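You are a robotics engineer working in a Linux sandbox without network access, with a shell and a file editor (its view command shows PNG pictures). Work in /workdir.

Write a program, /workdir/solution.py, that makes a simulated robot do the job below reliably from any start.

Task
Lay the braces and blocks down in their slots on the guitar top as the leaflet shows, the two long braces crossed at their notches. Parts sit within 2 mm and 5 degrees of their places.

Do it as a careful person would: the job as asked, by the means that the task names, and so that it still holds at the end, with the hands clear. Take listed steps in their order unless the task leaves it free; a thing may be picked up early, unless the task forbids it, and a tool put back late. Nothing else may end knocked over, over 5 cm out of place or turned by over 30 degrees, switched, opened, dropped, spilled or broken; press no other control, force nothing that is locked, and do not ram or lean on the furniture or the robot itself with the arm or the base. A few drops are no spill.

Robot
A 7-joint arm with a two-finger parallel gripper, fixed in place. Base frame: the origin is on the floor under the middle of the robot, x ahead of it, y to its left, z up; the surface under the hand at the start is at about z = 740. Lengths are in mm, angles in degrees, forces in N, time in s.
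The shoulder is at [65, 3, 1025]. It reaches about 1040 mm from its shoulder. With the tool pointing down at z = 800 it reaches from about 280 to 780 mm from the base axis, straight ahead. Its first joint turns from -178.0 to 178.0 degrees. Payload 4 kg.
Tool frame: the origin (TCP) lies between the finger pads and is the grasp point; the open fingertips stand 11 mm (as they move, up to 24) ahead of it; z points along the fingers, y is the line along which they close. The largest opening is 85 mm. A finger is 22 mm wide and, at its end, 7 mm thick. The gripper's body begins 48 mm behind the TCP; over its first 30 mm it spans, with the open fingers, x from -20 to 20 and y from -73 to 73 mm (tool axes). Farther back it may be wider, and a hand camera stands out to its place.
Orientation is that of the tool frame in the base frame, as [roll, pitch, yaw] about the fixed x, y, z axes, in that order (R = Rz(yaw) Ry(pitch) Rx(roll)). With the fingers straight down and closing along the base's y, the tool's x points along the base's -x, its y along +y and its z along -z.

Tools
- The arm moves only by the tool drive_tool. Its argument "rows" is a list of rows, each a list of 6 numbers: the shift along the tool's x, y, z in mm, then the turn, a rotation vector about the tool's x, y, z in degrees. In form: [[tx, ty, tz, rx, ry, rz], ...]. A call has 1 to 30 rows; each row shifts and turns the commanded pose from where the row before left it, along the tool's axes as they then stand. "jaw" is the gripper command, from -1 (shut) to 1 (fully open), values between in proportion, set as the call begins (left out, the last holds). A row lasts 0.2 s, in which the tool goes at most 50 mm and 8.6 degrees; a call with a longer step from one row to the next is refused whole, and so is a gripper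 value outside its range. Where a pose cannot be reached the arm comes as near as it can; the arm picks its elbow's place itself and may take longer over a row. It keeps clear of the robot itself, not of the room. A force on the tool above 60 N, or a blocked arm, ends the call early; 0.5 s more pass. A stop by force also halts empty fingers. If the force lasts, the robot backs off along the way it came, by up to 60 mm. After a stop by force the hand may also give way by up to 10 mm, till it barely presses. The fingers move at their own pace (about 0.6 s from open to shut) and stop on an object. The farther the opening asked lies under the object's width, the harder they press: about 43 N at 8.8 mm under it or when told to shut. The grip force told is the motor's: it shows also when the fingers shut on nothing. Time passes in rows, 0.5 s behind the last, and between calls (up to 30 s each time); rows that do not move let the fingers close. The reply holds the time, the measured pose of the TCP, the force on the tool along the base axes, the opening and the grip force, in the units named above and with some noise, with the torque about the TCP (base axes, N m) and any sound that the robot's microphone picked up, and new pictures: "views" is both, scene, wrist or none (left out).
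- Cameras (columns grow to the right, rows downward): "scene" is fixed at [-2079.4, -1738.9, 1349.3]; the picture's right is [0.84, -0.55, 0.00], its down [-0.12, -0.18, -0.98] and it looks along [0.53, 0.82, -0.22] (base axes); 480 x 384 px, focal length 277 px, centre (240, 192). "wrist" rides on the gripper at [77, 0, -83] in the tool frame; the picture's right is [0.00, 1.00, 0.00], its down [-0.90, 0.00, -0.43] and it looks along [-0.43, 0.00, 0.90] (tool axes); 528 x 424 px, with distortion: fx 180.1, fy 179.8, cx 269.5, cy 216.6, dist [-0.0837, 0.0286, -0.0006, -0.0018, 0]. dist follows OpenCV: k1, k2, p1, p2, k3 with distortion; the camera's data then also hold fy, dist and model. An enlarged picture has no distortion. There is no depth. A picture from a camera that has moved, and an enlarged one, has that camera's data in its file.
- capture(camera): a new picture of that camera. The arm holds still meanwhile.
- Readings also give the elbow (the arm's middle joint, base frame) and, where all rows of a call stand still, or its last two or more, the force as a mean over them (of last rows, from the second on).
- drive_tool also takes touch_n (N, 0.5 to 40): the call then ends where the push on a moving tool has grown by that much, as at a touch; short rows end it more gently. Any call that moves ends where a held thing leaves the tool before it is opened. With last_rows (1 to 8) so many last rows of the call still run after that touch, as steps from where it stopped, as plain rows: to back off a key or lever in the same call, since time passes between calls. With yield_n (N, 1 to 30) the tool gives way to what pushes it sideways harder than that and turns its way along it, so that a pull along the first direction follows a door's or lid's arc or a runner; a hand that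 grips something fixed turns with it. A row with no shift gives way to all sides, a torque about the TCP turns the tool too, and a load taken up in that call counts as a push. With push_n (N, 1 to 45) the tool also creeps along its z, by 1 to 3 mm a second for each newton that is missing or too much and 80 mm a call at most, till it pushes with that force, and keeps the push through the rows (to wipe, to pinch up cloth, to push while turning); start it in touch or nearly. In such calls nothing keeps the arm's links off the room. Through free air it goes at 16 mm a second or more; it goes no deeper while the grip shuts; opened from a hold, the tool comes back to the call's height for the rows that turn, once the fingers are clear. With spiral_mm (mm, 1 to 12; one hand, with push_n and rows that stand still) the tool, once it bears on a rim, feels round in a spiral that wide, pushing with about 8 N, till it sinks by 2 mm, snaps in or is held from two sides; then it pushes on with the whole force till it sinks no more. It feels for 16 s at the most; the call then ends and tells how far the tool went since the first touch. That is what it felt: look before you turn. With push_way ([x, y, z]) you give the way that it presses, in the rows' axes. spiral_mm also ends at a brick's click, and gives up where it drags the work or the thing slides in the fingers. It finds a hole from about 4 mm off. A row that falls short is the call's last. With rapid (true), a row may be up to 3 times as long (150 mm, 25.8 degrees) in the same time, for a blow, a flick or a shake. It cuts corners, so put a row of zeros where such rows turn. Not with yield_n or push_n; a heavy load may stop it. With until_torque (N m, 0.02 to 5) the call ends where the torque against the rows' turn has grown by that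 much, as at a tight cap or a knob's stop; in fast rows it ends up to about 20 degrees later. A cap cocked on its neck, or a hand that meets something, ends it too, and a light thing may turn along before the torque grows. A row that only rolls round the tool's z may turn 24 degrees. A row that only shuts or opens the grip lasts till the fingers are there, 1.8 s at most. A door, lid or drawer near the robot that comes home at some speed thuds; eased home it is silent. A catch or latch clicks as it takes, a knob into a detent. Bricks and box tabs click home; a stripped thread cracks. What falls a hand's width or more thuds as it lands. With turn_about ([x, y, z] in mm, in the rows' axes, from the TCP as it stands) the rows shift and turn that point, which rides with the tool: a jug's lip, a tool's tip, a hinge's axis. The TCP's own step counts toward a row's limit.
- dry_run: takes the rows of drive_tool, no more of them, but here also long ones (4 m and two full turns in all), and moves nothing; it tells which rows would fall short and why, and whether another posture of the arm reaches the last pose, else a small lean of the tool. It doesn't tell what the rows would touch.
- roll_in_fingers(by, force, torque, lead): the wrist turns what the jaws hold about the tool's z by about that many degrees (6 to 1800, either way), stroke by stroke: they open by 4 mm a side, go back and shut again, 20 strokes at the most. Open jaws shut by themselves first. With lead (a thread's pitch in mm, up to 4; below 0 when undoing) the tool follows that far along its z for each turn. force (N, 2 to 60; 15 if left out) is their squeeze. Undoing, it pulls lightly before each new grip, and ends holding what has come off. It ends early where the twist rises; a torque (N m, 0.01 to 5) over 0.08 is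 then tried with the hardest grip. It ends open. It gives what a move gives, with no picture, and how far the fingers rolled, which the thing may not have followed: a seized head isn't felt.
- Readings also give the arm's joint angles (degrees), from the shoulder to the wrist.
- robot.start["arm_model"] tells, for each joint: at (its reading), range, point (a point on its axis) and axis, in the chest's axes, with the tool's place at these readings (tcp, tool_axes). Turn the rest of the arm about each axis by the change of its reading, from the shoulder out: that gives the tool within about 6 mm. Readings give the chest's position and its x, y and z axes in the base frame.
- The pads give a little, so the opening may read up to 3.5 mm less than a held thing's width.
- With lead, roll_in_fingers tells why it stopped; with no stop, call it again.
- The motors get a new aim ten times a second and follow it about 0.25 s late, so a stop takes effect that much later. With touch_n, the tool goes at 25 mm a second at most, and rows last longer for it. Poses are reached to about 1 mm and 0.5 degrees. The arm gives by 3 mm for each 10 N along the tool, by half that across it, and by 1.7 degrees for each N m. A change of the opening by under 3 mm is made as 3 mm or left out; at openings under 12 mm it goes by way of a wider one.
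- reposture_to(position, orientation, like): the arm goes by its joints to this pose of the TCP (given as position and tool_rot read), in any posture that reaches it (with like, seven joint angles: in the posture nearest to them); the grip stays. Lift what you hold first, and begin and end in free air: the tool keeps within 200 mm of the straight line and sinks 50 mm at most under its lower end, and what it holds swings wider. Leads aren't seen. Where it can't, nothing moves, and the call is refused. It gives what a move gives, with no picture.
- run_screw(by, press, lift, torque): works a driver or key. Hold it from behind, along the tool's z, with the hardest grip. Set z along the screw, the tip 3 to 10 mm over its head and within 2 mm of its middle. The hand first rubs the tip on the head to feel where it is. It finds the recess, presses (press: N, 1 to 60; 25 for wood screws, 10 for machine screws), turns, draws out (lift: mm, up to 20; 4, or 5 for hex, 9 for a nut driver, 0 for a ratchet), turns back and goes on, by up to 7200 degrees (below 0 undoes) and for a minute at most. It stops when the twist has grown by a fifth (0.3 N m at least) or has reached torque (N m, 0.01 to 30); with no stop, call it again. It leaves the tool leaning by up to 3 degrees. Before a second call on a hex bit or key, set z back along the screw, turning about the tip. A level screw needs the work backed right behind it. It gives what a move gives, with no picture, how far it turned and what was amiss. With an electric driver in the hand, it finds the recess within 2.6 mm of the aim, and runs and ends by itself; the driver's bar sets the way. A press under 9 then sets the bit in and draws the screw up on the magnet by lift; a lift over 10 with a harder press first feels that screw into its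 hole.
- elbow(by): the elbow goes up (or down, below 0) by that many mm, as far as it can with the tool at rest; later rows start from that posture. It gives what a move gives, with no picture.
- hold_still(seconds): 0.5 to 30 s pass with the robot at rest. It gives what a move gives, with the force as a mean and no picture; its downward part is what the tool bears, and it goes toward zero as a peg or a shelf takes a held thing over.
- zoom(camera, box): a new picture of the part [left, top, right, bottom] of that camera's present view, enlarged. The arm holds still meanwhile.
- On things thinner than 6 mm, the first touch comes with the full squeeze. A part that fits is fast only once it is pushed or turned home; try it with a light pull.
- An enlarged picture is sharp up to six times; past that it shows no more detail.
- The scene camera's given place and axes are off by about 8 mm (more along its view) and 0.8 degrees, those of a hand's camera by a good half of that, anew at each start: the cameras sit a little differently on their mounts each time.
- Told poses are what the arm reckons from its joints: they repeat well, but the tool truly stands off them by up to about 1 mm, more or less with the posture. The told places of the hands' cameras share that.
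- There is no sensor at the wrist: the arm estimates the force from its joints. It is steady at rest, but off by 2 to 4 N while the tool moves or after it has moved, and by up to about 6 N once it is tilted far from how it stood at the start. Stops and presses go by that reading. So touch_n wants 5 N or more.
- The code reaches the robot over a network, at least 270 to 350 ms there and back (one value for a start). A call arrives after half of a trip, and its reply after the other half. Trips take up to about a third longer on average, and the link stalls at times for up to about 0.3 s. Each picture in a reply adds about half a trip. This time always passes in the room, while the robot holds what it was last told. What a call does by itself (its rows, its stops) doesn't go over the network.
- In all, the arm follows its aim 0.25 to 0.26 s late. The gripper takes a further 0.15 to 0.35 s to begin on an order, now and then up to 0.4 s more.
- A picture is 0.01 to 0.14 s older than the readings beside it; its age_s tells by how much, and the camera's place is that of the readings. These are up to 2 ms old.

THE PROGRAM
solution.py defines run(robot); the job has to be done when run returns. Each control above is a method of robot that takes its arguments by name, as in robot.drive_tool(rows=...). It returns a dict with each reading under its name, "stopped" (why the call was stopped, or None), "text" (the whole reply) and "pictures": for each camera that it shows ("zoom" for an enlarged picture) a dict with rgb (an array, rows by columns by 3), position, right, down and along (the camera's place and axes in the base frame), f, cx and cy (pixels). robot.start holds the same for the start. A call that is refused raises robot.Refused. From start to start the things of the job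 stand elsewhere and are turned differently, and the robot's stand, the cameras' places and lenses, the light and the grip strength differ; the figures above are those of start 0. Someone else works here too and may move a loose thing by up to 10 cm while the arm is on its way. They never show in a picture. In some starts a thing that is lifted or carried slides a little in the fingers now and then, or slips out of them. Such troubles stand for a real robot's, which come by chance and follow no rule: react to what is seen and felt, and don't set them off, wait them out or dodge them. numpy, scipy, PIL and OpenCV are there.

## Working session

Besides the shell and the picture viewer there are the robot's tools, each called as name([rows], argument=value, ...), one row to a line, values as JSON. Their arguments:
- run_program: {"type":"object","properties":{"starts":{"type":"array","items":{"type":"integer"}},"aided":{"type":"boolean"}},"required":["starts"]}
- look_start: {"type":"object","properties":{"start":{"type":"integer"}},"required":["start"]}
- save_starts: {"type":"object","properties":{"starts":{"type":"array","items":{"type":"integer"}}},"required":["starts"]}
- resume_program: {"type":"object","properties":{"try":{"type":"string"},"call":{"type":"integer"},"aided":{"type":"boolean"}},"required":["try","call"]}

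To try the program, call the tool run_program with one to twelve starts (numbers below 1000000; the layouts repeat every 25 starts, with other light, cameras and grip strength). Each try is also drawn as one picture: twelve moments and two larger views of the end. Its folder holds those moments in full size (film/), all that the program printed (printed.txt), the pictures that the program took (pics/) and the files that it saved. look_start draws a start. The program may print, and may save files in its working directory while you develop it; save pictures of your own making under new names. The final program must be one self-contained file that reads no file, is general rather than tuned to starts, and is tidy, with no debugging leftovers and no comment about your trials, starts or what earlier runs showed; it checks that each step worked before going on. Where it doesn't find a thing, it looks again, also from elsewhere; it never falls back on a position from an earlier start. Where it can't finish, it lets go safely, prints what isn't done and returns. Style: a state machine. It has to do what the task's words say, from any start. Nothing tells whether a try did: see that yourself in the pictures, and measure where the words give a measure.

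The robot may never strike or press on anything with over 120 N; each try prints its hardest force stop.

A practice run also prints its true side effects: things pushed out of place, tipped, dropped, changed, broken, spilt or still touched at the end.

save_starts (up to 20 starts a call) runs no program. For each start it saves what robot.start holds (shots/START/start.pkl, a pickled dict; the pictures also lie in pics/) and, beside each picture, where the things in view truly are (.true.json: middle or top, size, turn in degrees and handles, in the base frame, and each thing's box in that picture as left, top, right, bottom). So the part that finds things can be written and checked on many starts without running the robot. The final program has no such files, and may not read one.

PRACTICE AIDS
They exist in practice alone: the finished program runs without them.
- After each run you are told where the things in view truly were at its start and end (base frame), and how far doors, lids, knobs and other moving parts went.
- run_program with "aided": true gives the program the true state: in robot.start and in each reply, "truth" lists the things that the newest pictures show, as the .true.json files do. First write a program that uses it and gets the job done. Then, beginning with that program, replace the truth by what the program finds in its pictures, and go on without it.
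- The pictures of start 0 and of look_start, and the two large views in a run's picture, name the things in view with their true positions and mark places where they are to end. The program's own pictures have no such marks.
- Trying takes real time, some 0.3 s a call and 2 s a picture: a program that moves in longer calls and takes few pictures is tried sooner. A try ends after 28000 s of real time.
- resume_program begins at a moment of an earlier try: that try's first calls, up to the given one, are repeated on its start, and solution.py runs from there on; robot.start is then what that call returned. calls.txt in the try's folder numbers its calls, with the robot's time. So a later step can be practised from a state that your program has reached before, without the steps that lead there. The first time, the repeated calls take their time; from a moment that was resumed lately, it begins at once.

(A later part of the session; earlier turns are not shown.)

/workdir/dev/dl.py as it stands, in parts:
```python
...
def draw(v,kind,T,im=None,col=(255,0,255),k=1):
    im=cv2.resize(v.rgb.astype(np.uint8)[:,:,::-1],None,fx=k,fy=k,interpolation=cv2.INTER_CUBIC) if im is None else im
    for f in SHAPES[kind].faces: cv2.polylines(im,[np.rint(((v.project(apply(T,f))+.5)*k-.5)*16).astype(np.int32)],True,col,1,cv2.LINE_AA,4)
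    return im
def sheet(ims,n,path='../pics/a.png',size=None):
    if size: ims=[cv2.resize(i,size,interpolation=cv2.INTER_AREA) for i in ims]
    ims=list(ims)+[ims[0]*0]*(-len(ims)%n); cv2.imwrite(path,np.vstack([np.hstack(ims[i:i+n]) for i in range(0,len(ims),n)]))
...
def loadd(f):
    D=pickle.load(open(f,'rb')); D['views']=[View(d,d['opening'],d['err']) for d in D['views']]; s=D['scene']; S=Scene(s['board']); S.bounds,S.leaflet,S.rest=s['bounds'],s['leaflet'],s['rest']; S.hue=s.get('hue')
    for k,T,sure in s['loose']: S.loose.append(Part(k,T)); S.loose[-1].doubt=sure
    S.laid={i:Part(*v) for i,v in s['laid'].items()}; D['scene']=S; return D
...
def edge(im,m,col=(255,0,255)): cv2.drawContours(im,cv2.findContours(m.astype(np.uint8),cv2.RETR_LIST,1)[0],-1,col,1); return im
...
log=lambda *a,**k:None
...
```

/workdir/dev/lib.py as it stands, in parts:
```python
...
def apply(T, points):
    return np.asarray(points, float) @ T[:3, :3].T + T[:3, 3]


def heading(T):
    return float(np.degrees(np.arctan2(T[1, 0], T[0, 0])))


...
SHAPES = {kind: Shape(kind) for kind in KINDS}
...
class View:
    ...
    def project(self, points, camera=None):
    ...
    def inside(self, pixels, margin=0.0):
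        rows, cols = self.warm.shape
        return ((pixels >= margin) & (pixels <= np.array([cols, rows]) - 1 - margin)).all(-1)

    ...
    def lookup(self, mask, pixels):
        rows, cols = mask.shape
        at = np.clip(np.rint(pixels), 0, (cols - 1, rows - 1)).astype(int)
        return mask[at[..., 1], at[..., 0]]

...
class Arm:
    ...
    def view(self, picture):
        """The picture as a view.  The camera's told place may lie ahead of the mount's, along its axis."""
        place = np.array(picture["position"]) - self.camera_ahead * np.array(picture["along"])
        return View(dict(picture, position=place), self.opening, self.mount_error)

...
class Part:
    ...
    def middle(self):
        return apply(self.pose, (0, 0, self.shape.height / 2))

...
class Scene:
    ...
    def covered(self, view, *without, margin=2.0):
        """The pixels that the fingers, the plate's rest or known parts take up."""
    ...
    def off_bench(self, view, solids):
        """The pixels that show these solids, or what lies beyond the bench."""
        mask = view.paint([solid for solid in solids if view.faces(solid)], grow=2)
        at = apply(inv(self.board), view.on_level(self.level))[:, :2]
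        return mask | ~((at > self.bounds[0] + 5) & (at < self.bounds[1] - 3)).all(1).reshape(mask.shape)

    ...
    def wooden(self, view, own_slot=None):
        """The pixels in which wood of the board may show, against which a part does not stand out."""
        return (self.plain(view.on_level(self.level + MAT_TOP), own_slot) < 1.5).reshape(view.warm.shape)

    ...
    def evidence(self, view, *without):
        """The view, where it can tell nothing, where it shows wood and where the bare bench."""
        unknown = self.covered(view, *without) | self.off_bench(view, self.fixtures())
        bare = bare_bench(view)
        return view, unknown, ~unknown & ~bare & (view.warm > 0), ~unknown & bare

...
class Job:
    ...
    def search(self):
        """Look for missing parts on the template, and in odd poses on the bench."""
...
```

```bash
cd /workdir/dev && cat p4_scene.py p2b_fit.py
```

```text
# ------------------------------------------------------------------ what lies on the bench
CELL = 1.5
GRID = np.stack(np.meshgrid(np.arange(-330, 620, CELL), np.arange(-760, 760, CELL), indexing="ij"), -1)


class Part:
    """A brace or block.  `doubt` names what is still to be looked at: its stance or its notch."""

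    def __init__(self, kind, T, doubt=None):
        self.kind, self.pose, self.doubt = kind, T, doubt

    @property
    def shape(self):
        return SHAPES[self.kind]

    @property
    def middle(self):
        return apply(self.pose, (0, 0, self.shape.height / 2))

    @property
    def level(self):
        return np.abs(self.pose[2, :3]).max() > 0.995

    def solid(self):
        return apply(self.pose, self.shape.vertices)


def stance(part):
    """A frame under the part's middle with z upwards, and the part's axes along its x, y and z."""
    turn = part.pose[:3, :3]
    up = int(np.abs(turn[2]).argmax())
    axes = [axis for axis in range(3) if axis != up] + [up]
    frame = np.eye(4)
    frame[:3, 0], frame[:3, 2] = turn[:, axes[0]], turn[:, up] * np.sign(turn[2, up])
    frame[:3, 1] = np.cross(frame[:3, 2], frame[:3, 0])
    frame[:3, 3] = part.middle - frame[:3, 2] * part.shape.size[up] / 2
    return frame, axes


def laid_flat(part, height):
    """The part's pose if it lay at this height on the face that is most nearly underneath."""
    frame, _ = stance(part)
    return pose((*part.middle[:2], height), heading(frame)) @ inv(frame) @ part.pose


def bare_bench(view):
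    """The pixels that show the green bench."""
    green = (view.woodiness < -0.06) & (view.blueness < -0.02) & (view.brightness > 20)
    level = np.median(view.woodiness[green]) if green.mean() > 0.02 else -0.16
    return (view.woodiness < 0.25 * level + 0.01) & (view.woodiness < -0.02) & (view.blueness < 0)


def disc(x, y, radius, height):
    return np.array([apply(pose((x, y, height), angle), (radius, 0, 0)) for angle in range(0, 360, 10)])


def sound_hole(wider, height):
    return disc(*SOUND_HOLE[:2], SOUND_HOLE[2] + wider, height)


@functools.lru_cache(maxsize=None)
def plain_map(own_slot):
    """The distance from the board's wood on a grid of millimetres round the board's middle."""
    plain = np.ones((600, 600), np.uint8)
    polygons = [(BOARD_BOX[[0, 2, 6, 4]] * 1.02, 0), (MAT_POLYGON * 0.985, 1), (sound_hole(0, MAT_TOP), 0)]
    polygons += [(slot_outline(slot), 0) for slot in range(len(SLOTS)) if slot != own_slot]
    for points, value in polygons:
        cv2.fillPoly(plain, [np.rint((points[:, 1::-1] + 300) * 16).astype(np.int32)], value, cv2.LINE_8, 4)
    return cv2.distanceTransform(plain, cv2.DIST_L2, 3)


def match_footprint(worth, size):
    """The best place for a rectangle on a map of worths: score, cell, angle and the cells under it."""
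    rows, cols = worth.shape
    spread, best = int(np.hypot(*size) / 2) + 1, (-np.inf, (0, 0), 0.0)
    if size[0] > 1.8 * np.hypot(rows, cols):
        return (*best, np.zeros(worth.shape, bool))

    def footprint(along_rows, along_cols, angle):
        offsets = np.stack(np.meshgrid(along_rows, along_cols, indexing="ij"), -1)
        return (np.abs(offsets @ pose(yaw=angle)[:2, :2]) <= size / 2).all(-1)

    steps = np.arange(-spread, spread + 1)
    for angle in np.arange(0, 180, min(10.0, 200 / size[0])):
        model = footprint(steps, steps, angle).astype(np.float32)
        match = cv2.filter2D(worth, -1, model * size.prod() / model.sum(), borderType=cv2.BORDER_CONSTANT)
        _, score, _, (col, row) = cv2.minMaxLoc(cv2.blur(match, (3, 3)))
        best = max(best, (score, (row, col), angle))
    score, (row, col), angle = best
    return (*best, footprint(np.arange(rows) - row, np.arange(cols) - col, angle))


def poses_in_lump(shape, points):
    """Rough poses of a part that fills about the space of these points."""
    middle = points.mean(0)
    if shape.length > 3 * max(shape.width, shape.height):
        axis = np.linalg.eigh(np.cov(points.T))[1][:, -1]
        middle = middle + axis * np.percentile((points - middle) @ axis, [2, 98]).mean()
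        yaw, pitch = np.degrees([np.arctan2(axis[1], axis[0]), -np.arcsin(axis[2])])
        angles = [(yaw, pitch, roll) for roll in range(0, 360 if shape.scalloped else 180, 45)]
    else:
        angles = [(yaw, *tilt) for yaw in range(0, 180, 30) for tilt in ((0, 0), (0, 45), (0, 90), (0, 135), (90, 0))]
    return [pose(middle, *turn) @ pose((0, 0, -shape.height / 2)) for turn in angles]


class Scene:
    """The board and its hue, the bench's bounds in the board frame, the leaflet and the parts."""

    def __init__(self, board):
        self.board, self.level = board, board[2, 3]
        self.bounds = self.leaflet = self.rest = self.hue = None
        self.loose, self.laid = [], {}

    def parts(self, *without):
        return [p for p in self.loose + list(self.laid.values()) if p not in without]

    def unlay(self, slot):
        """Count a laid part as loose again, and as one to be looked at."""
        self.loose.append(self.laid.pop(slot))
        self.loose[-1].doubt = "stance"

    def missing(self):
        """The kinds of which a part is neither laid nor known on the bench; long braces count alike."""
        def tally(kinds):
            return collections.Counter(LOWER if kind == UPPER else kind for kind in kinds)

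        return sorted(tally(slot[0] for slot in SLOTS) - tally(part.kind for part in self.parts()))

    def fixtures(self):
        solids = [apply(self.board, BOARD_BOX)]
        solids += [apply(self.board, np.vstack([bout, bout * (1, 1, 0)])) for bout in MAT_BOUTS]
        solids += [] if self.leaflet is None else [apply(self.leaflet, LEAFLET)]
        return solids

    def rest_bars(self):
        return [] if self.rest is None else [apply(self.rest, bar) for bar in REST_BARS]

    def covered(self, view, *without, margin=2.0):
        """The pixels that the fingers, the plate's rest or known parts take up."""
        mask = view.paint([] if PLATE in self.missing() else self.rest_bars(), grow=2)
        for part in without:
            mask &= ~view.paint_part(part.kind, part.pose)
        mask |= view.fingers(margin)
        for part in self.parts(*without):
            if view.faces(part.solid()):
                mask |= view.paint_part(part.kind, part.pose, grow=2)
        return mask

    def off_bench(self, view, solids):
        """The pixels that show these solids, or what lies beyond the bench."""
        mask = view.paint([solid for solid in solids if view.faces(solid)], grow=2)
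        at = apply(inv(self.board), view.on_level(self.level))[:, :2]
        return mask | ~((at > self.bounds[0] + 5) & (at < self.bounds[1] - 3)).all(1).reshape(mask.shape)

    def on_board(self, points):
        from_middle = np.abs(apply(inv(self.board), points)[..., :2] - (0, BOARD_SHIFT))
        return (from_middle < np.array(BOARD_HALF) - 3).all(-1).any()

    def on_bench(self, points, margin):
        return (apply(inv(self.board), points)[:, :2] > self.bounds[0] + margin).all()

    def lies_flat(self, part):
        """Whether the part lies on the bench with one of its faces."""
        return part.level and part.solid()[:, 2].min() < self.level + 2

    def pale(self, view):
        """The pixels that may look like light wood: the guitar top's, and the board's edge."""
        def flat(polygons, grow=0):
            return view.paint(faces=[apply(self.board, polygon) for polygon in polygons], grow=grow)

        low = BOARD_TOP / MAT_TOP
        edge = flat([MAT_POLYGON * (1.075, 1.04, height) for height in (low, 1)], 2)
        edge &= ~flat([MAT_POLYGON * (0.985, 0.99, 1)])
        edge |= view.paint(self.fixtures()[:1], grow=3) & ~flat([BOARD_BOX[[1, 3, 7, 5]] * (0.975, 0.985, 1)])
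        hole = flat([sound_hole(1.5, MAT_TOP)], 1)
        hole &= ~(flat([sound_hole(-6, BOARD_TOP)]) & flat([sound_hole(-6, MAT_TOP)]))
        floors, rims = (flat([slot_outline(slot, SLOT_PLAY, height) for slot in range(len(SLOTS))], 1)
                        for height in (0, SLOT_DEPTH))
        return edge | hole | floors & rims | flat([disc(x, y, 7, BOARD_TOP) for x, y in SCREWS], 1)

    def plain(self, points, own_slot=None):
        """How far points at the mat's height keep off any wood of the board, in mm."""
        cells = np.rint(apply(inv(self.board), points)[:, :2] + 300).astype(int).clip(0, 599)
        return plain_map(own_slot)[cells[:, 0], cells[:, 1]]

    def wooden(self, view, own_slot=None):
        """The pixels in which wood of the board may show, against which a part does not stand out."""
        return (self.plain(view.on_level(self.level + MAT_TOP), own_slot) < 1.5).reshape(view.warm.shape)

    # -------------------------------------------------------------- the fixed things
    def votes(self, views, masks, height, cells=GRID):
        """For each cell of the grid at this height, how many views have it in their masks."""
        points = apply(self.board, np.dstack([cells, np.full(cells.shape[:2], height)]))
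        counts = np.zeros((len(masks[0]),) + cells.shape[:2], np.uint8)
        for view, own in zip(views, masks):
            pixels = view.project(points).astype(np.float32)
            for count, mask in zip(counts, own):
                count += cv2.remap(mask.astype(np.uint8), pixels, None, cv2.INTER_NEAREST)
        return counts

    def map_bench(self, views):
        """Find the board's hue, the bench's edges and the leaflet."""
        self.hue = np.median(np.concatenate([
            view.hue[view.paint(self.fixtures()[:1]) & ~view.paint(self.fixtures()[1:3], grow=4) & ~view.fingers()]
            for view in views]))
        masks = [(bare_bench(view) & ~view.fingers(), ~view.fingers()) for view in views]
        green, seen = self.votes(views, masks, 0.0)
        bare = cv2.morphologyEx((green > 0).astype(np.uint8), cv2.MORPH_OPEN, np.ones((7, 7), np.uint8)) > 0
        spans = [np.flatnonzero(bare.sum(1 - axis) > 60)[[0, -1]] for axis in (0, 1)]
        self.bounds = np.array([GRID[i, j] for i, j in zip(*spans)])
        within = ((GRID > self.bounds[0]) & (GRID < self.bounds[1])).all(-1) & (GRID[..., 0] > BOARD_HALF[0] + 5)
        taken = np.where(within & (seen > 0), np.where(bare, -1.0, 1.0), 0.0).astype(np.float32)
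        size, best = int(560 / CELL), (0.0, None)
        local = (np.stack(np.meshgrid(*[np.arange(size)] * 2, indexing="ij"), -1) - size // 2) * CELL
        for angle in np.arange(-30, 30.1, 1.0):
            x, y = np.moveaxis(local @ pose(yaw=angle)[:2, :2], -1, 0)
            depth = np.minimum(x + LEAFLET_HALF[0], LEAFLET_HALF[1] - np.abs(y))
            model = (np.sign(depth) * (np.abs(depth) < 20) * (x < 40)).astype(np.float32)
            match = cv2.filter2D(taken, -1, model, borderType=cv2.BORDER_CONSTANT) / np.abs(model).sum()
            _, score, _, (col, row) = cv2.minMaxLoc(match)
            if score > max(best[0], 0.5):
                best = score, self.board @ pose((*GRID[row, col], 0), angle)
        self.leaflet = best[1]

    # -------------------------------------------------------------- the parts
    def evidence(self, view, *without):
        """The view, where it can tell nothing, where it shows wood and where the bare bench."""
        unknown = self.covered(view, *without) | self.off_bench(view, self.fixtures())
        bare = bare_bench(view)
        return view, unknown, ~unknown & ~bare & (view.warm > 0), ~unknown & bare

    def evidence_by_hue(self, view, dark, *without):
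        """The like for a dark or a light part that may lie anywhere, also on the template."""
        brown = view.paint(self.fixtures()[:1], grow=3) & ~view.paint(faces=[apply(self.board, MAT_POLYGON)])
        brown |= view.paint([apply(self.board, sound_hole(1.5, MAT_TOP))], grow=1)
        tinted = view.hue > self.hue + 0.05 * brown if dark else view.hue < self.hue - 0.06
        tinted &= (view.yellow > 0.08 * view.brightness + 3) & ~bare_bench(view)
        tinted = ndimage.binary_opening(tinted, np.ones((3, 3)))
        hidden = self.covered(view, *without) | self.off_bench(view, self.fixtures()[3:] + self.rest_bars())
        unknown = hidden if dark else hidden | self.pale(view)
        grown = ndimage.binary_dilation(tinted)
        return view.showing(grown if dark else tinted), unknown, tinted & ~unknown, ~grown & ~hidden

    def settled(self, kind, T):
        """T, raised as far as the part would else be sunk into the mat."""
        points = apply(T, SHAPES[kind].points)
        within = (np.abs(apply(inv(self.board), points)[:, :2]) < BOARD_HALF).all(1)
        lowest = points[within & (self.plain(points) > 2), 2].min(initial=np.inf)
        return raised(T, np.clip(self.level + MAT_TOP - lowest, 0, 3))

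    def rested(self, kind, T):
        """Whether a part at T is the bridge plate on its rest."""
        return kind == PLATE and T[2, 3] > self.level + 5 and T[2, 2] > 0.995 and not self.on_board(T[:3, 3])

    def judge(self, evidence, kind, T, reaches=(5, 3, 1.5), askew=False):
        """Fit a loose part: its pose, the area of wood that it explains, and its truth (0 to 1)."""
        shape = SHAPES[kind]
        evidence = [e for e in evidence if e[0].inside(e[0].project(apply(T, shape.points[::9]))).any()]
        on_rest = self.rested(kind, T) and PLATE in self.missing()

        def bars(view, T):
            return view.paint([apply(raised(T, -REST_HEIGHT), bar) for bar in REST_BARS] if on_rest else [])

        up = np.abs(T[2, :3]) > 0.8
        sights = [(view, unknown | bars(view, T) & ~view.paint_part(kind, T)) for view, unknown, _, _ in evidence]
        T, share = fit_part(sights, kind, T, np.where(np.r_[~up, up] | askew, 8, FIXED), reaches)
        right = wrong = 0.0
        points = apply(T, (shape.points[::3] - (0, 0, shape.height / 2)) * 0.8 + (0, 0, shape.height / 2))
        seen = np.zeros(len(points), bool)
        for view, _, wood, bare in evidence:
            mask = view.paint_part(kind, T) | bars(view, T)
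            area = (np.linalg.norm(T[:3, 3] - view.eye) / view.focal[0]) ** 2
            right, wrong = right + area * (mask & wood).sum(), wrong + area * (mask & bare).sum()
            seen |= view.inside(view.project(points)) & view.lookup(wood, view.project(points))
        borne = (apply(inv(self.board), points)[:, :2] > self.bounds[0] + 4).all(1).mean() > 0.6
        worth = (right - wrong) * (0.5 + share) * (0.6 + 0.4 * seen.mean())
        return T, worth * borne, min(share + 0.3, 1.0) * right / (right + wrong + 1e-6) * borne

    def restings(self, fallen):
        """The ways in which the missing parts may rest: kind, pose over the bench, size."""
        for kind in self.missing():
            shape, turns = SHAPES[kind], [np.eye(4)]
            if fallen:
                turns += [pose(roll=roll) for roll in ((90, -90, 180) if shape.scalloped else (90,))]
                turns += [pose(pitch=90)] if "block" in kind else []
            for turn in turns:
                low, high = np.sort(apply(turn, shape.corners[[0, -1]]), 0)
                yield kind, shifted(turn, -np.r_[(low + high)[:2] / 2, low[2]]), high - low
            if kind == PLATE:
                yield kind, pose((0, 0, REST_HEIGHT)), shape.size + (0, 0, REST_HEIGHT)

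    def guesses(self, views, masks, window, patch, fallen, floor=0.0):
        """The parts and poses whose footprints fit into a patch of the grid at this height, the fullest first."""
        cells, found = GRID[window], []
        wood, bare, dark = self.votes(views, masks, floor + 3.0, cells)
        for kind, resting, size in self.restings(fallen):
            clear = bare + (0 if SHAPES[kind].scalloped else self.votes(views, masks, floor + size[2] - 2, cells)[1])
            worth = np.where(clear > 0, -1.0, 1.0 * patch).astype(np.float32)
            score, cell, angle, under = match_footprint(worth, size[:2] / CELL)
            is_dark = dark[under].sum() > 0.4 * wood[under].sum()
            if score > 0.35 * size[:2].prod() / CELL ** 2 and is_dark == SHAPES[kind].dark:
                found.append((score, kind, self.board @ pose((*cells[cell], floor), angle) @ resting))
        found.sort(key=lambda guess: -guess[0])
        return [(kind, T) for score, kind, T in found if score > 0.3 * found[0][0]]

    def drop_moved(self, views):
        """Forget the loose parts whose places these views show without them."""
        for part in list(self.loose):
            points = apply(part.pose, part.shape.points[::5])
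            evidence = [self.evidence(view, part) for view in views
                        if view.faces(points) and view.inside(view.project(points), 8).mean() > 0.3]
            if any((~view.lookup(unknown, view.project(points))).mean() > 0.3 for view, unknown, _, _ in evidence):
                T, _, truth = self.judge(evidence, part.kind, part.pose, reaches=(2, 1.5))
                if truth < 0.75 or np.linalg.norm(T[:3, 3] - part.pose[:3, 3]) > 3:
                    self.loose.remove(part)

    def find_parts(self, views, fallen, close=False):
        """Add the missing parts that explain the wood in these views.  They may have `fallen` over."""
        while self.missing():
            evidence, fits = [self.evidence(view) for view in views], []
            masks = [(wood, cv2.erode(bare.astype(np.uint8), np.ones((2, 2), np.uint8)), wood & (view.hue > self.hue))
                     for view, _, wood, bare in evidence]
            wood, bare, _ = self.votes(views, masks, 3.0)
            _, labels, stats, _ = cv2.connectedComponentsWithStats(((wood > 0) & (bare == 0)).astype(np.uint8))
            for label in np.flatnonzero(stats[1:, 4] * CELL ** 2 > 80) + 1:
                left, top, width, height = stats[label, :4]
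                window = np.s_[max(top - 8, 0):top + height + 8, max(left - 8, 0):left + width + 8]
                guesses = self.guesses(views, masks, window, labels[window] == label, fallen)
                fits += self.best_fit(evidence, guesses, fallen)
            if not fits:
                break
            for kind, T, _, _ in sorted(fits, key=lambda fit: -fit[3]):
                if kind in self.missing():
                    self.add(kind, T, "stance" if fallen and not close else None)

    def best_fit(self, evidence, guesses, fallen):
        """The fit that explains most, as a list of one or none.  A fallen part may lean on something."""
        fits = sorted(((kind, *self.judge(evidence, kind, T)) for kind, T in guesses), key=lambda fit: -fit[2])
        if fallen and fits and fits[0][3] < (0.8 if fits[0][0] == PLATE else 0.95):
            for kind, T, _, _ in fits[:3]:
                T, area, truth = self.judge(evidence, kind, T, (6, 4, 3, 1.5), askew=True)
                if -2 < apply(T, SHAPES[kind].vertices)[:, 2].min() - self.level < 20:
                    fits.append((kind, T, area / 1.15, truth))
        return sorted((fit for fit in fits if fit[3] > 0.7), key=lambda fit: -fit[2])[:1]

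    def add(self, kind, T, doubt):
        if T[2, 2] < 0 and not SHAPES[kind].scalloped:
            T = T @ pose((0, 0, SHAPES[kind].height), roll=180)
        self.loose.append(Part(kind, T, doubt or ("notch" if kind == LOWER and T[2, 2] > 0.995 else None)))
        if self.rested(kind, T) and (self.rest is None or np.linalg.norm(self.rest[:2, 3] - T[:2, 3]) > 25):
            self.rest = pose((*T[:2, 3], self.level), heading(T))

    # -------------------------------------------------------------- parts that have gone astray
    def hull(self, evidence, heights, cells, least):
        """The points, and their labels, of lumps that `least` views show as wood and none as bare."""
        masks = [(wood, bare) for _, _, wood, bare in evidence]
        counts = np.array([self.votes([e[0] for e in evidence], masks, height, cells) for height in heights])
        solid = (counts[:, 0] >= least) & (counts[:, 1] == 0)
        layer, row, col = np.nonzero(solid)
        labels = ndimage.label(solid, np.ones((3, 3, 3)))[0][solid]
        return np.c_[cells[row, col], np.asarray(heights)[layer]], labels

    def traces(self, views, least):
        """Where `least` views show wood of a missing part's colour: that colour and a place, the plainest first."""
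        found = []
        for dark in {SHAPES[kind].dark for kind in self.missing()}:
            evidence = [self.evidence_by_hue(view, dark) for view in views]
            points, labels = self.hull(evidence, range(3, 46, 6), GRID, least)
            found += [(size, dark, apply(self.board, points[labels == label].mean(0)))
                      for label, size in enumerate(np.bincount(labels)) if size > 12]
        return [(dark, place) for _, dark, place in sorted(found, key=lambda trace: -trace[0])]

    def in_slots(self, place, kinds):
        """The ways in which parts of these kinds may lie in an empty slot at this place."""
        for slot, kind, roll in itertools.product(set(range(len(SLOTS))) - set(self.laid), kinds, (0, 90, -90)):
            seat, hollow, shape = slot_pose(self.board, slot), SHAPES[SLOTS[slot][0]], SHAPES[kind]
            (x, y, _), room = apply(inv(seat), place), (hollow.length - shape.length) / 2
            fits = room >= 0 and shape.size[2 if roll else 1] < hollow.width + 2 * SLOT_PLAY
            if fits and abs(x) < hollow.length / 2 and abs(y) < hollow.width / 2 + 8:
                T = seat @ pose((np.clip(x, -room, room), 0, 0), roll=roll) @ pose((0, 0, -shape.height / 2))
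                yield kind, laid_flat(Part(kind, T), seat[2, 3])

    def stray_guesses(self, evidence, dark, place, kinds):
        """Rough poses for parts of these kinds, from the lumps of wood round a place and from their footprints."""
        reach = max(0.75 * SHAPES[kind].length + 25 for kind in kinds)
        middle = apply(inv(self.board), place)[:2] - GRID[0, 0]
        low, high = np.clip((middle + [[-reach], [reach]]) / CELL, 0, None).astype(int)
        window, views = np.s_[low[0]:high[0] + 1, low[1]:high[1] + 1], [e[0] for e in evidence]
        masks = [(wood, bare, wood & dark) for _, _, wood, bare in evidence]
        patch = self.votes(views, masks, MAT_TOP + 3, GRID[window])[0] > 0
        guesses = self.guesses(views, masks, window, patch, True, MAT_TOP) + list(self.in_slots(place, kinds))
        points, labels = self.hull(evidence, np.arange(1, 90, 2.0), GRID[window], 2)
        sizes = np.bincount(labels, minlength=1)
        if sizes.max() > 30:
            big = sizes[labels] > 0.15 * sizes.max()
            points, labels = apply(self.board, points[big]), labels[big]
            nearest = labels == labels[np.linalg.norm(points - place, axis=1).argmin()]
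            lumps = [points] if nearest.all() else [points, points[nearest]]
            guesses += [(kind, T) for kind in kinds for lump in lumps for T in poses_in_lump(SHAPES[kind], lump)]
        return guesses

    def find_stray(self, views, dark, place, guesses, least=0.7):
        """Add the missing part that lies, in whatever pose, at this place, if it fits that well at `least`."""
        kinds = [kind for kind in self.missing() if SHAPES[kind].dark == dark]
        evidence = [self.evidence_by_hue(view, dark) for view in views]
        guesses = guesses + self.stray_guesses(evidence, dark, place, kinds)
        fits = [(kind, *self.judge(evidence, kind, T, (9, 6, 4), askew=True)) for kind, T in guesses if kind in kinds]
        fits = [(kind, *self.judge(evidence, kind, T, (4, 3, 2, 1.5), askew=True))
                for kind, T, _, _ in sorted(fits, key=lambda fit: -fit[2])[:6]]
        for kind, T, _, _ in sorted(fits, key=lambda fit: -fit[2])[:2]:
            flat = laid_flat(Part(kind, T), self.level + MAT_TOP)
            if abs(flat[2, 3] - T[2, 3]) < 5:
                T, area, truth = self.judge(evidence, kind, flat, (3, 2, 1.5))
                fits.append((kind, T, 1.1 * area, truth))
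        log('   strays', [(k[:5], round(a), round(float(t), 2)) for k, _, a, t in fits])
        fits = [fit for fit in fits if fit[3] > least and fit[2] > 0.3 * SHAPES[fit[0]].size[:2].prod()]
        if fits:
            kind, T, _, _ = max(fits, key=lambda fit: fit[2])
            aside = np.linalg.norm((T[:3, 3] - place)[:2]) > 30
            self.add(kind, self.settled(kind, T), "stance" if aside else None)
# ------------------------------------------------------------------ a part in a picture
FIXED = 1e-3


def outline(view, kind, T, hidden, above=-1.0):
    """The part's silhouette, where the view shows it: part points, pixels, normals, scale."""
    shape = SHAPES[kind]
    sight = apply(inv(T), view.eye) - shape.points
    rim = ((sight * shape.first).sum(1) > 0) != ((sight * shape.second).sum(1) > 0)
    rim &= shape.points[:, 2] > above
    points, turn = shape.points[rim], T[:3, :3].T
    pixels, normals, zoom = view.edge_frames(apply(T, points), shape.tangents[rim] @ turn,
                                             (shape.first + shape.second)[rim] @ turn)
    keep = view.inside(pixels, 5) & ~view.lookup(view.paint_part(kind, T), pixels + 3 * normals)
    keep &= ~view.lookup(hidden, pixels + 2 * normals) & ~view.lookup(hidden, pixels - normals)
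    return points[keep], pixels[keep], normals[keep], zoom[keep]


def fit_part(sights, kind, T, sigma, reaches, above=-1.0):
    """Pull the part's silhouette onto the edges of wood.  `sights` holds (view, hidden) pairs.

    Gives the pose, and the share of the silhouette that has an edge on it."""
    x, share = np.zeros(6), 0.0
    for reach in reaches:
        marks, total = [], 0
        for view, hidden in sights:
            points, pixels, normals, zoom = outline(view, kind, T @ twist(x), hidden, above)
            total += len(points)
            if len(points):
                offset, steep = view.find_edges(view.contrast, pixels, normals, np.maximum(reach * zoom, 2.0))
                pixels = pixels + normals * offset[:, None]
                good = (steep > max(1.5, 0.2 * np.median(steep))) & ~view.lookup(hidden, pixels + 2 * normals)
                marks.append((view, points[good], pixels[good], normals[good], zoom[good]))

        def residuals(y):
            at = T @ twist(y)
            return np.concatenate([((view.project(apply(at, points)) - pixels) * normals).sum(1)
                                   / np.maximum(1.0, 0.25 * zoom) for view, points, pixels, normals, zoom in marks])

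        if sum(len(m[1]) for m in marks) < 8:
            return T, 0.0
        x = solve(residuals, x, sigma, scale=0.7 * reach, rounds=3)
        share = float((np.abs(residuals(x)) < 1.6).sum() / total)
    return T @ twist(x), share
```

```bash
cd /workdir/dev && ls ../runs/064_start75 | head -20; ls ../runs/064_start75 | wc -l; cat devlog.py; cat t84.py | head -30
```

```text
calls.txt
d001.pkl
d002.pkl
d003.pkl
d004.pkl
d005.pkl
d006.pkl
d007.pkl
d008.pkl
d009.pkl
d010.pkl
d011.pkl
d012.pkl
d013.pkl
d014.pkl
d015.pkl
d016.pkl
d017.pkl
d018.pkl
d019.pkl
142


# ---- dev
import pickle as _pk, time as _tm
_N=[0]; _JOB=[]; CAP=[2600]; PREP=[]
def _pic(v):
    M=v.tool@MOUNT
    return dict(rgb=v.rgb.astype(np.uint8),f=v.focal[0],cx=v.centre[0]+.5,cy=v.centre[1]+.5,position=M[:3,3],right=M[:3,0],down=M[:3,1],along=M[:3,2],opening=v.opening,err=untwist(inv(M)@v.camera))
def _scene(S):
    return dict(board=S.board,bounds=S.bounds,leaflet=S.leaflet,rest=S.rest,hue=S.hue,loose=[(p.kind,p.pose,p.doubt) for p in S.loose],laid={k:(p.kind,p.pose) for k,p in S.laid.items()})
def _tr(J,d):
    if 'held' not in d or not d['truth']: return ''
    m=J.part.middle; t=min(d['truth'],key=lambda t:np.linalg.norm(m-t['centre']))
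    return f" truth {((t['centre']-m)@J.arm.tool[:3,:3]).round(1)} {wrap(t['yaw']-heading(J.part.pose),180):.0f} tilt {t.get('tilt')}"
def log(*a,dump=None):
    J=_JOB[0]; tag=''
    if a[0]=='state' and J.arm.reply['time_s']>CAP[0]: raise GiveUp('time cap')
    if dump:
        _N[0]+=1; d=dict(dump); d['views']=[_pic(v) for v in d['views']]; d['scene']=_scene(d['scene']); d['truth']=J.arm.last_truth
        tag=f' #{_N[0]}'+_tr(J,d); _pk.dump(d,open(f'd{_N[0]:03d}.pkl','wb'))
    with np.printoptions(suppress=True,linewidth=200), open('log.txt','a') as f: print(f"{J.arm.reply['time_s']:6.1f}",*a,tag,file=f)
def run(robot):
    if 'wrist' not in robot.start.get('pictures',{}): robot.start['pictures']=robot.capture(camera='wrist')['pictures']
    J=Job(robot); _JOB.append(J); J.arm.last_truth=None; z=robot.zoom
    class R:
        def __getattr__(s,k): return getattr(robot,k)
        def zoom(s,**k):
            r=z(**k); J.arm.last_truth=r.get('truth'); return r
    J.arm.robot=R()
    for f in PREP: f(J)
    J.run()
from dl import *
import lib
S,A,B=pickle.load(open('/tmp/t82.pkl','rb'))
st=pickle.load(open('../shots/20/start.pkl','rb'))
class R: start=st
arm=Arm(R); P=Planner(arm,S); seat=slot_pose(S.board,0)
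for six in ([0.7,-1.2,3,-31,.1,.1],[0.7,1.2,3,31,.1,.1],[0.3,.1,.3,-4.8,0,0],[0,0,0,0,0,0],[0.7,-1.2,1,-22,.1,.1],[0.7,-2.2,4,-45,.1,.1]):
    p=Part('flat strip',seat@twist(six)); S.loose.append(p)
    c,g=P.grasp(p,MOVE); print(six,c,g and np.round(g[1:-1],1), P.drag(p) is not None); S.loose.pop()
```

```bash
cd /workdir/dev && cat > t85.py <<'E'
from dl import *
ims=[]
for n in (62,64):
    D=loadd(f'../runs/064_start75/d{n:03d}.pkl'); S=D['scene']
    p=[p for p in S.loose if 'long' in p.kind][0]
    print(n,p.kind,p.middle.round(1),round(heading(p.pose),1),[(t['name'],t['centre'],t['yaw']) for t in (D['truth'] or []) if 'long' in t['name']])
    for v in D['views']:
        im=draw(v,p.kind,p.pose); e=S.evidence(v,p); edge(im,e[1],(0,255,255)); ims.append(im); print(im.shape)
sheet(ims,2,size=(800,640))
E
python3 t85.py
```

```text
62 long lower brace [ 124.  -477.6  747.3] 134.5 [('long lower brace', [415.0, -311.0, 763.0], -93.0), ('long upper brace', [125.0, -479.0, 748.0], -46.0)]
(425, 528, 3)
(425, 528, 3)
64 long upper brace [ 123.6 -478.   747.3] 134.3 [('long lower brace', [415.0, -311.0, 763.0], -93.0), ('long upper brace', [125.0, -479.0, 748.0], -46.0)]
(425, 528, 3)
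```

View /workdir/pics/a.png

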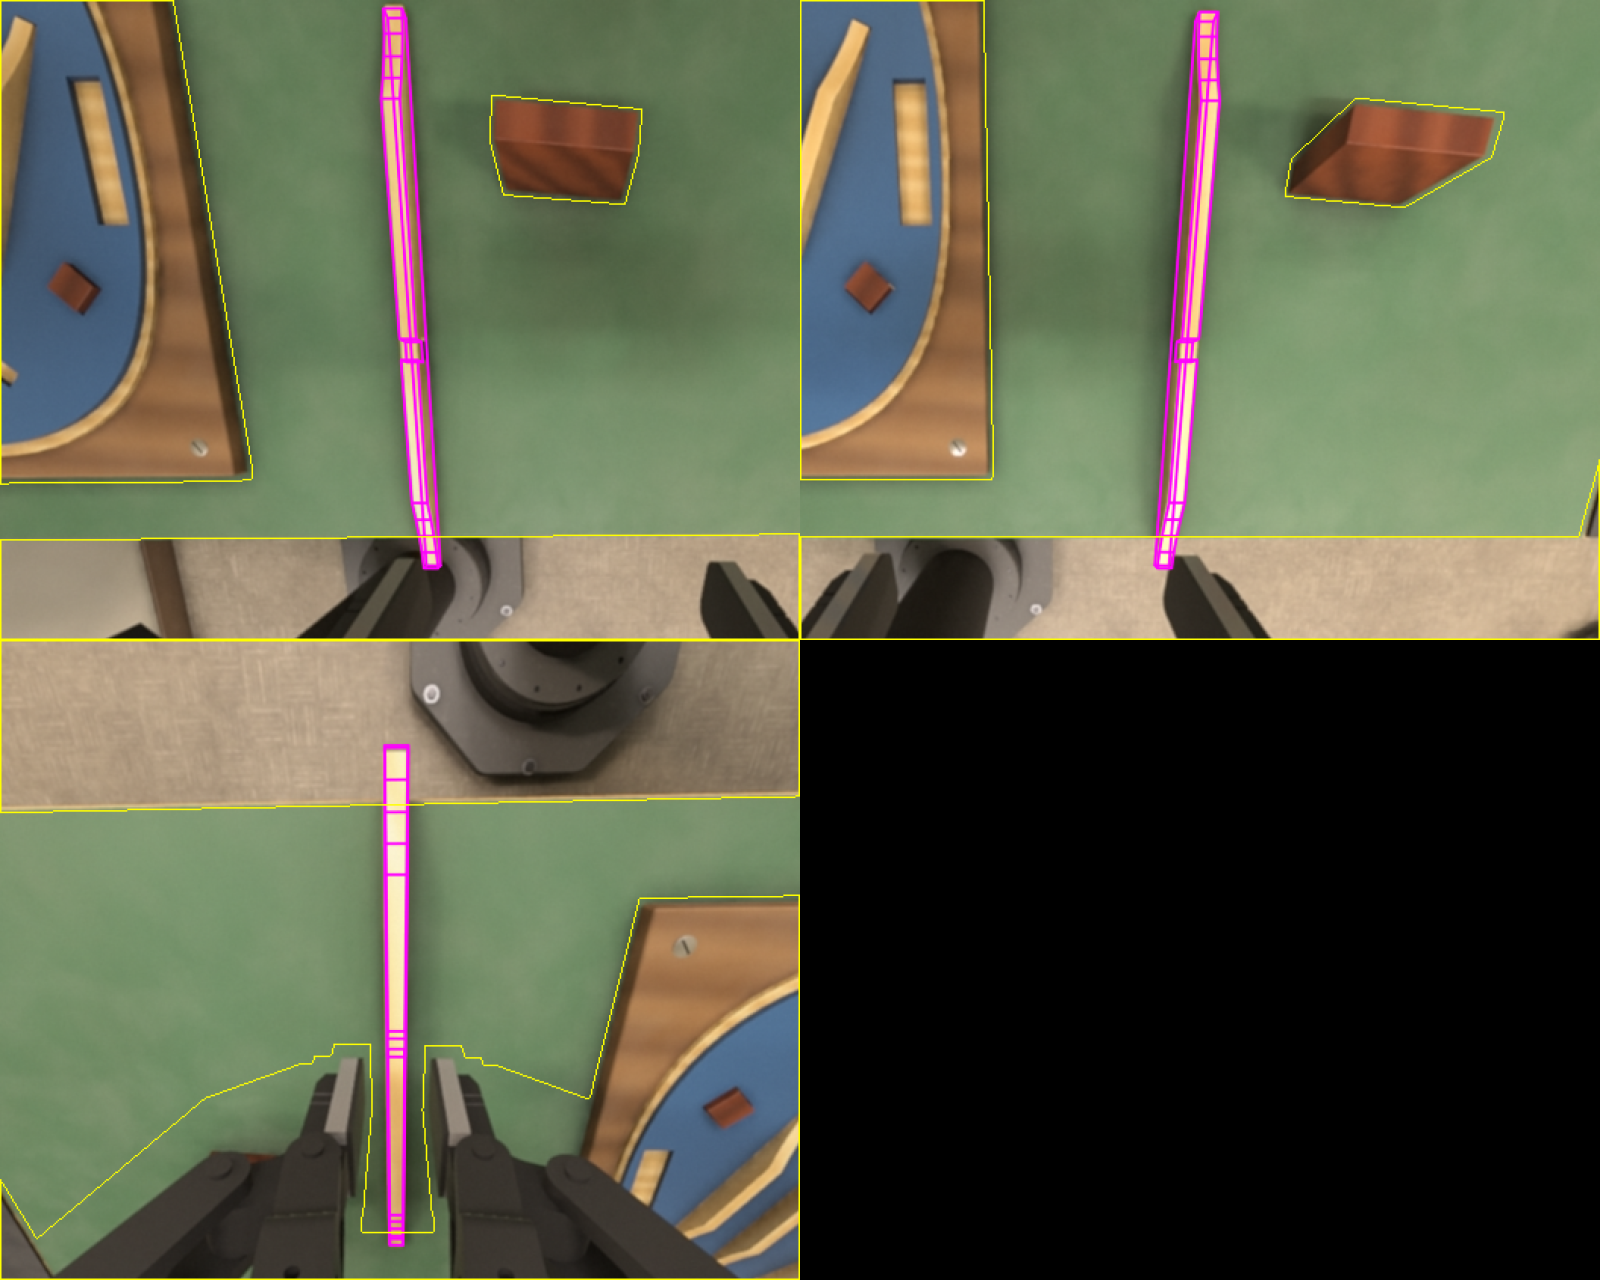

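```bash
cd /workdir/dev && ls ../runs | tr '\n' ' '; cat lib.py | head -20; sed -n 1,120p p2_vis.py
```

```text
002_start1 004_start17 005_start0 005_start17 005_start18 005_start5 006_start17 007_start17 008_start17 009_start0 009_start1 009_start11 009_start17 009_start19 009_start9 010_start0 011_start0 012_start0 013_start0 014_start1 014_start2 014_start3 014_start4 014_start5 014_start6 015_start1 015_start10 015_start2 015_start3 015_start7 015_start8 016_start0 016_start2 017_start2 017_start5 018_start2 018_start5 019_start2 019_start5 020_start2 021_start5 022_start5 023_start1 023_start12 023_start13 023_start14 023_start3 023_start6 023_start7 023_start8 024_start3 025_start14 025_start3 026_start0 026_start1 026_start10 026_start11 026_start12 026_start2 026_start4 026_start5 026_start6 026_start7 026_start8 026_start9 027_start5 028_start13 028_start15 028_start16 029_start13 030_start17 030_start18 030_start19 030_start20 030_start21 030_start22 030_start23 030_start24 031_start24 031_start5 032_start5 032_start7 033_start5 034_start5 035_start5 036_start5 037_start5 038_start5 039_start5 040_start5 041_start5 042_start5 043_start5 044_start5 045_start5 046_start5 047_start0 047_start1 047_start11 047_start12 047_start13 047_start17 047_start2 047_start4 048_start17 049_start0 049_start1 049_start11 049_start12 049_start13 049_start15 049_start16 049_start17 049_start19 049_start2 049_start20 049_start4 050_start16 051_start16 051_start22 051_start4 052_start19 053_start1 053_start11 053_start12 053_start16 053_start17 053_start19 053_start21 053_start22 053_start23 053_start24 054_start25 054_start27 054_start28 054_start29 054_start30 054_start31 054_start32 054_start33 054_start34 054_start35 054_start38 054_start39 055_start25 056_start26 056_start36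 056_start37 056_start40 056_start41 056_start42 056_start43 056_start44 056_start45 056_start46 056_start47 056_start48 057_start45 058_start46 059_start46 060_start49 060_start50 060_start52 060_start53 060_start54 060_start55 060_start56 060_start57 060_start58 060_start59 060_start60 060_start63 061_start51 061_start61 061_start62 061_start64 061_start65 061_start66 061_start67 061_start68 061_start69 061_start70 061_start71 061_start72 062_start70 063_start70 064_start73 064_start74 064_start75 064_start76 064_start77 064_start78 064_start79 064_start80 064_start81 064_start82 064_start87 064_start92 """Lay the braces and blocks into the template on the guitar top, in the leaflet's order.

The hand camera is calibrated on the template.  Each part is then found on the bench, gripped,
measured in the fingers, lined up over its slot, felt home, let go and looked at again.

The states are the methods of `Job`, at the end of this file:
    find_template > calibrate > survey > choose
    choose > select > approach > grip > carry > rest_on_rim or cross > lower > release > press_home > check > choose
    choose > review > choose > finish
A part that is lost, has fallen over or is hemmed in goes by way of recover, search, examine,
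clear_template, stand_up, make_room, push and set_down, and from there back to choose.

Lengths are in mm, angles in degrees, poses are 4 x 4 matrices in the base frame.
"""
import collections
import contextlib
import copy
import functools
import itertools

# ------------------------------------------------------------------ pictures
class View:
    """A picture of the hand camera, with the camera's pose corrected by `mount_error`."""

    def __init__(self, picture, opening, mount_error):
        self.rgb = np.asarray(picture["rgb"], np.float32)
        self.focal = np.array([picture["f"], picture.get("fy", picture["f"])], float)
        self.centre = np.array([picture["cx"], picture["cy"]], float) - 0.5
        self.dist = np.asarray(picture.get("dist", np.zeros(5)), float)
        u, _, vt = np.linalg.svd(np.array([picture[k] for k in ("right", "down", "along")], float).T)
        told = np.eye(4)
        told[:3, :3], told[:3, 3] = u @ vt, picture["position"]
        self.tool, self.opening = told @ inv(MOUNT), opening
        self.correct(mount_error)
        red, green, blue = np.moveaxis(cv2.GaussianBlur(self.rgb, (0, 0), 0.8), 2, 0)
        self.warm, self.yellow = red - green, red - blue
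        self.woodiness = self.warm / (red + green + 10)
        self.blueness = (blue - np.maximum(red, green)) / (blue + green + 10)
        self.brightness, self.hue = green, self.warm / np.maximum(self.yellow, 1)
        self.contrast = self.warm

    def showing(self, mask):
        """This view, with the mask for what stands out in it."""
        view = copy.copy(self)
        view.contrast = cv2.GaussianBlur(40 * mask.astype(np.float32), (0, 0), 0.8)
        return view

    def correct(self, mount_error):
        self.camera = self.tool @ MOUNT @ twist(mount_error)
        self.eye = self.camera[:3, 3]

    def displace(self, by):
        self.tool, self.camera = by @ self.tool, by @ self.camera
        self.eye = self.camera[:3, 3]

    def project(self, points, camera=None):
        camera = self.camera if camera is None else camera
        local = (np.asarray(points, float) - camera[:3, 3]) @ camera[:3, :3]
        flat = local[..., :2] / np.maximum(local[..., 2:], 2.0)
        if self.dist.any():
            k1, k2, p1, p2 = self.dist[:4]
            x, y = flat[..., 0], flat[..., 1]
            r = np.minimum(x * x + y * y, 5.0)
            gain = 1 + k1 * r + k2 * r * r
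            flat = np.stack([x * gain + 2 * p1 * x * y + p2 * (r + 2 * x * x),
                             y * gain + 2 * p2 * x * y + p1 * (r + 2 * y * y)], -1)
        return np.clip(flat * self.focal + self.centre, -2e4, 2e4)

    def onto_level(self, pixels, z):
        """Where the rays of these pixels meet the height z."""
        flat = (np.asarray(pixels, float).reshape(-1, 2) - self.centre) / self.focal
        if self.dist.any():
            flat = cv2.undistortPoints(flat[:, None], np.eye(3), self.dist)[:, 0]
        rays = np.c_[flat, np.ones(len(flat))] @ self.camera[:3, :3].T
        return self.eye + rays * ((z - self.eye[2]) / np.minimum(rays[:, 2:], -0.05))

    def on_level(self, z):
        rows, cols = self.warm.shape
        return self.onto_level(np.stack(np.meshgrid(np.arange(cols), np.arange(rows)), -1), z)

    def inside(self, pixels, margin=0.0):
        rows, cols = self.warm.shape
        return ((pixels >= margin) & (pixels <= np.array([cols, rows]) - 1 - margin)).all(-1)

    def faces(self, points):
        """Whether a solid lies ahead of the camera."""
        return ((points - self.eye) @ self.camera[:3, 2]).mean() > 10

    def sample(self, image, pixels):
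        return ndimage.map_coordinates(image, [pixels[..., 1], pixels[..., 0]], order=1, mode="nearest")

    def lookup(self, mask, pixels):
        rows, cols = mask.shape
        at = np.clip(np.rint(pixels), 0, (cols - 1, rows - 1)).astype(int)
        return mask[at[..., 1], at[..., 0]]

    def paint(self, solids=(), faces=(), grow=0):
        """The mask of convex point sets and of flat polygons, given in the base frame."""
        mask = np.zeros(self.warm.shape, np.uint8)
        for points in solids:
            if self.dist.any():
                points = (points[:, None] + (points[None] - points[:, None])
                          * np.array([0, 0.25, 0.5])[:, None, None, None]).reshape(-1, 3)
            hull = cv2.convexHull(np.rint(self.project(points) * 16).astype(np.int32))
            cv2.fillConvexPoly(mask, hull, 1, cv2.LINE_8, 4)
        for points in faces:
            cv2.fillPoly(mask, [np.rint(self.project(points) * 16).astype(np.int32)], 1, cv2.LINE_8, 4)
        if grow:
            mask = cv2.dilate(mask, np.ones((2 * grow + 1,) * 2, np.uint8))
        return mask > 0

    def paint_part(self, kind, T, grow=0):
        return self.paint(faces=[apply(T, face) for face in SHAPES[kind].faces], grow=grow)

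    def fingers(self, margin=2.0):
        return self.paint([apply(self.tool, s) for s in finger_solids(self.opening, margin)])

    def edge_frames(self, points, tangents, outwards):
        """Pixels of edge points, their outward normals and the pixels per mm across the edge."""
        pixels = self.project(points)
        along = self.project(points + 0.1 * tangents) - pixels
        normals = along[:, ::-1] * (1, -1) / (np.linalg.norm(along, axis=1)[:, None] + 1e-9)
        side = ((self.project(points + 0.1 * outwards) - pixels) * normals).sum(1)
        zoom = self.focal[0] / np.maximum((points - self.eye) @ self.camera[:3, 2], 2.0)
        return pixels, normals * np.where(side < 0, -1, 1)[:, None], zoom

    def find_edges(self, image, pixels, normals, reach):
        """The steepest fall of `image` along each normal: how far off it is, and how steep."""
        span = float(np.max(reach)) + 3
        steps = np.arange(-span, span + 0.25, 0.5)
        line = pixels[:, None] + normals[:, None] * steps[:, None]
        aside = normals[:, None, ::-1] * (1.5, -1.5)
        profile = sum(self.sample(image, line + k * aside) for k in (-1, 0, 1)) / 3
        fall = -2 * ndimage.gaussian_filter1d(profile, 1.6, order=1, axis=1, mode="nearest")
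        peak = (fall >= np.roll(fall, 1, 1)) & (fall > np.roll(fall, -1, 1))
        nearness = 1 - 0.5 * (steps / reach[:, None]) ** 2
        rated = np.where(peak & (nearness >= 0.5), fall * nearness, 0)
        best, rows = np.clip(rated.argmax(1), 1, len(steps) - 2), np.arange(len(pixels))
        a, b, c = fall[rows, best - 1], fall[rows, best], fall[rows, best + 1]
        offset = steps[best] + 0.5 * np.clip(0.5 * (a - c) / np.minimum(a - 2 * b + c, -1e-6), -1, 1)
```

```bash
cd /workdir/dev && cat mk.sh; cat > t86.py <<'E'
from dl import *
import re,sys
def shows(view,kind,T,hidden):
    sh=SHAPES[kind]
    ends=view.project(apply(T,[(s*(sh.length/2+2),0,1) for s in (1,-1)]))
    return view.inside(ends,5)&~view.lookup(hidden,ends)
cnt=collections.Counter()
for run in sorted(glob.glob('../runs/06[04]_start*')):
    L=open(run+'/log.txt').read().split('\n')
    prev=None
    for l in L:
        m=re.search(r'(look|inhand) \[(.*?)\] ([\d.]+).*#(\d+)(.*)',l)
        if 'state' in l: prev=l.split()[-1]
        if not m: continue
        D=loadd(f'{run}/d{int(m[4]):03d}.pkl'); S=D['scene']; v=D['views'][0]
        if m[1]=='look':
            T=D['pose']; p=min(S.loose,key=lambda p:np.abs(p.pose-T).sum())
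            hid=S.evidence(v,p)[1]
        else:
            T=v.tool@D['held']; p=min([p for p in S.loose if p.kind==D['kind']],key=lambda p:np.abs(p.pose-T).sum())
            hid=S.covered(v,p,margin=1)|S.wooden(v)
            if prev=='grip': hid|=S.off_bench(v,[])
        e=shows(v,D['kind'],T,hid)
        key=(m[1],prev,bool(e.any())); cnt[key]+=1
        if not e.any(): print(run[8:],m[1],prev,D['kind'],m[2],m[3],'#'+m[4],m[5])
print(cnt)
E
timeout 570 python3 t86.py 2>&1 | tail -120
```

```text
cd /workdir/dev; cat p1_geo.py p2_vis.py p2b_fit.py p3_arm.py p4_scene.py $(ls p5_plan.py p6_job.py 2>/dev/null) > lib.py
cat lib.py devlog.py > ../solution.py
060_start56 look approach short brace  0. -0.  0. 1.0 #30 
060_start56 look approach neck block 0. 0. 0. 1.0 #86 
060_start60 look approach flat strip -0. -0. -0. 1.0 #10 
060_start63 look approach short brace  0.  0. -0. 1.0 #42 
064_start75 look approach long upper brace 7.21 0.31 0.02 1.0 #64 
064_start75 look approach long upper brace 10.29  0.73  0.08 1.0 #68 
064_start75 look approach long upper brace 10.31  0.18  0.08 1.0 #72 
064_start75 look approach long upper brace 8.64 0.5  0.03 1.0 #76 
064_start75 look approach long upper brace 10.58  0.48  0.07 1.0 #80 
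064_start75 look approach long upper brace 10.51  0.72  0.12 1.0 #84 
064_start75 look approach long upper brace  8.73  0.33 -0.01 1.0 #88 
064_start75 look approach long upper brace 9.43 0.61 0.04 1.0 #92 
064_start75 look approach long upper brace 10.43  0.75 -0.21 1.0 #97 
064_start75 look approach long upper brace 8.97 0.39 0.03 1.0 #101 
064_start75 look approach long upper brace 6.16 0.8  0.04 1.0 #105 
064_start75 look approach long upper brace 11.55  0.23  0.06 1.0 #109 
064_start75 look approach long upper brace  1.92  0.87 -0.23 1.0 #114 
064_start75 inhand grip long upper brace  3.2  -0.01  0.08 0.6 #115  truth [-6.8  0.5 -0.7] -1 tilt 0
064_start79 look approach square cleat  0. -0.  0. 1.0 #13 
064_start92 look approach short brace -0.  0.  0. 1.0 #39 
Counter({('look', 'approach', True): 445, ('inhand', 'carry', True): 415, ('inhand', 'grip', True): 404, ('look', 'approach', False): 19, ('look', 'push', True): 3, ('inhand', 'grip', False): 1})
```

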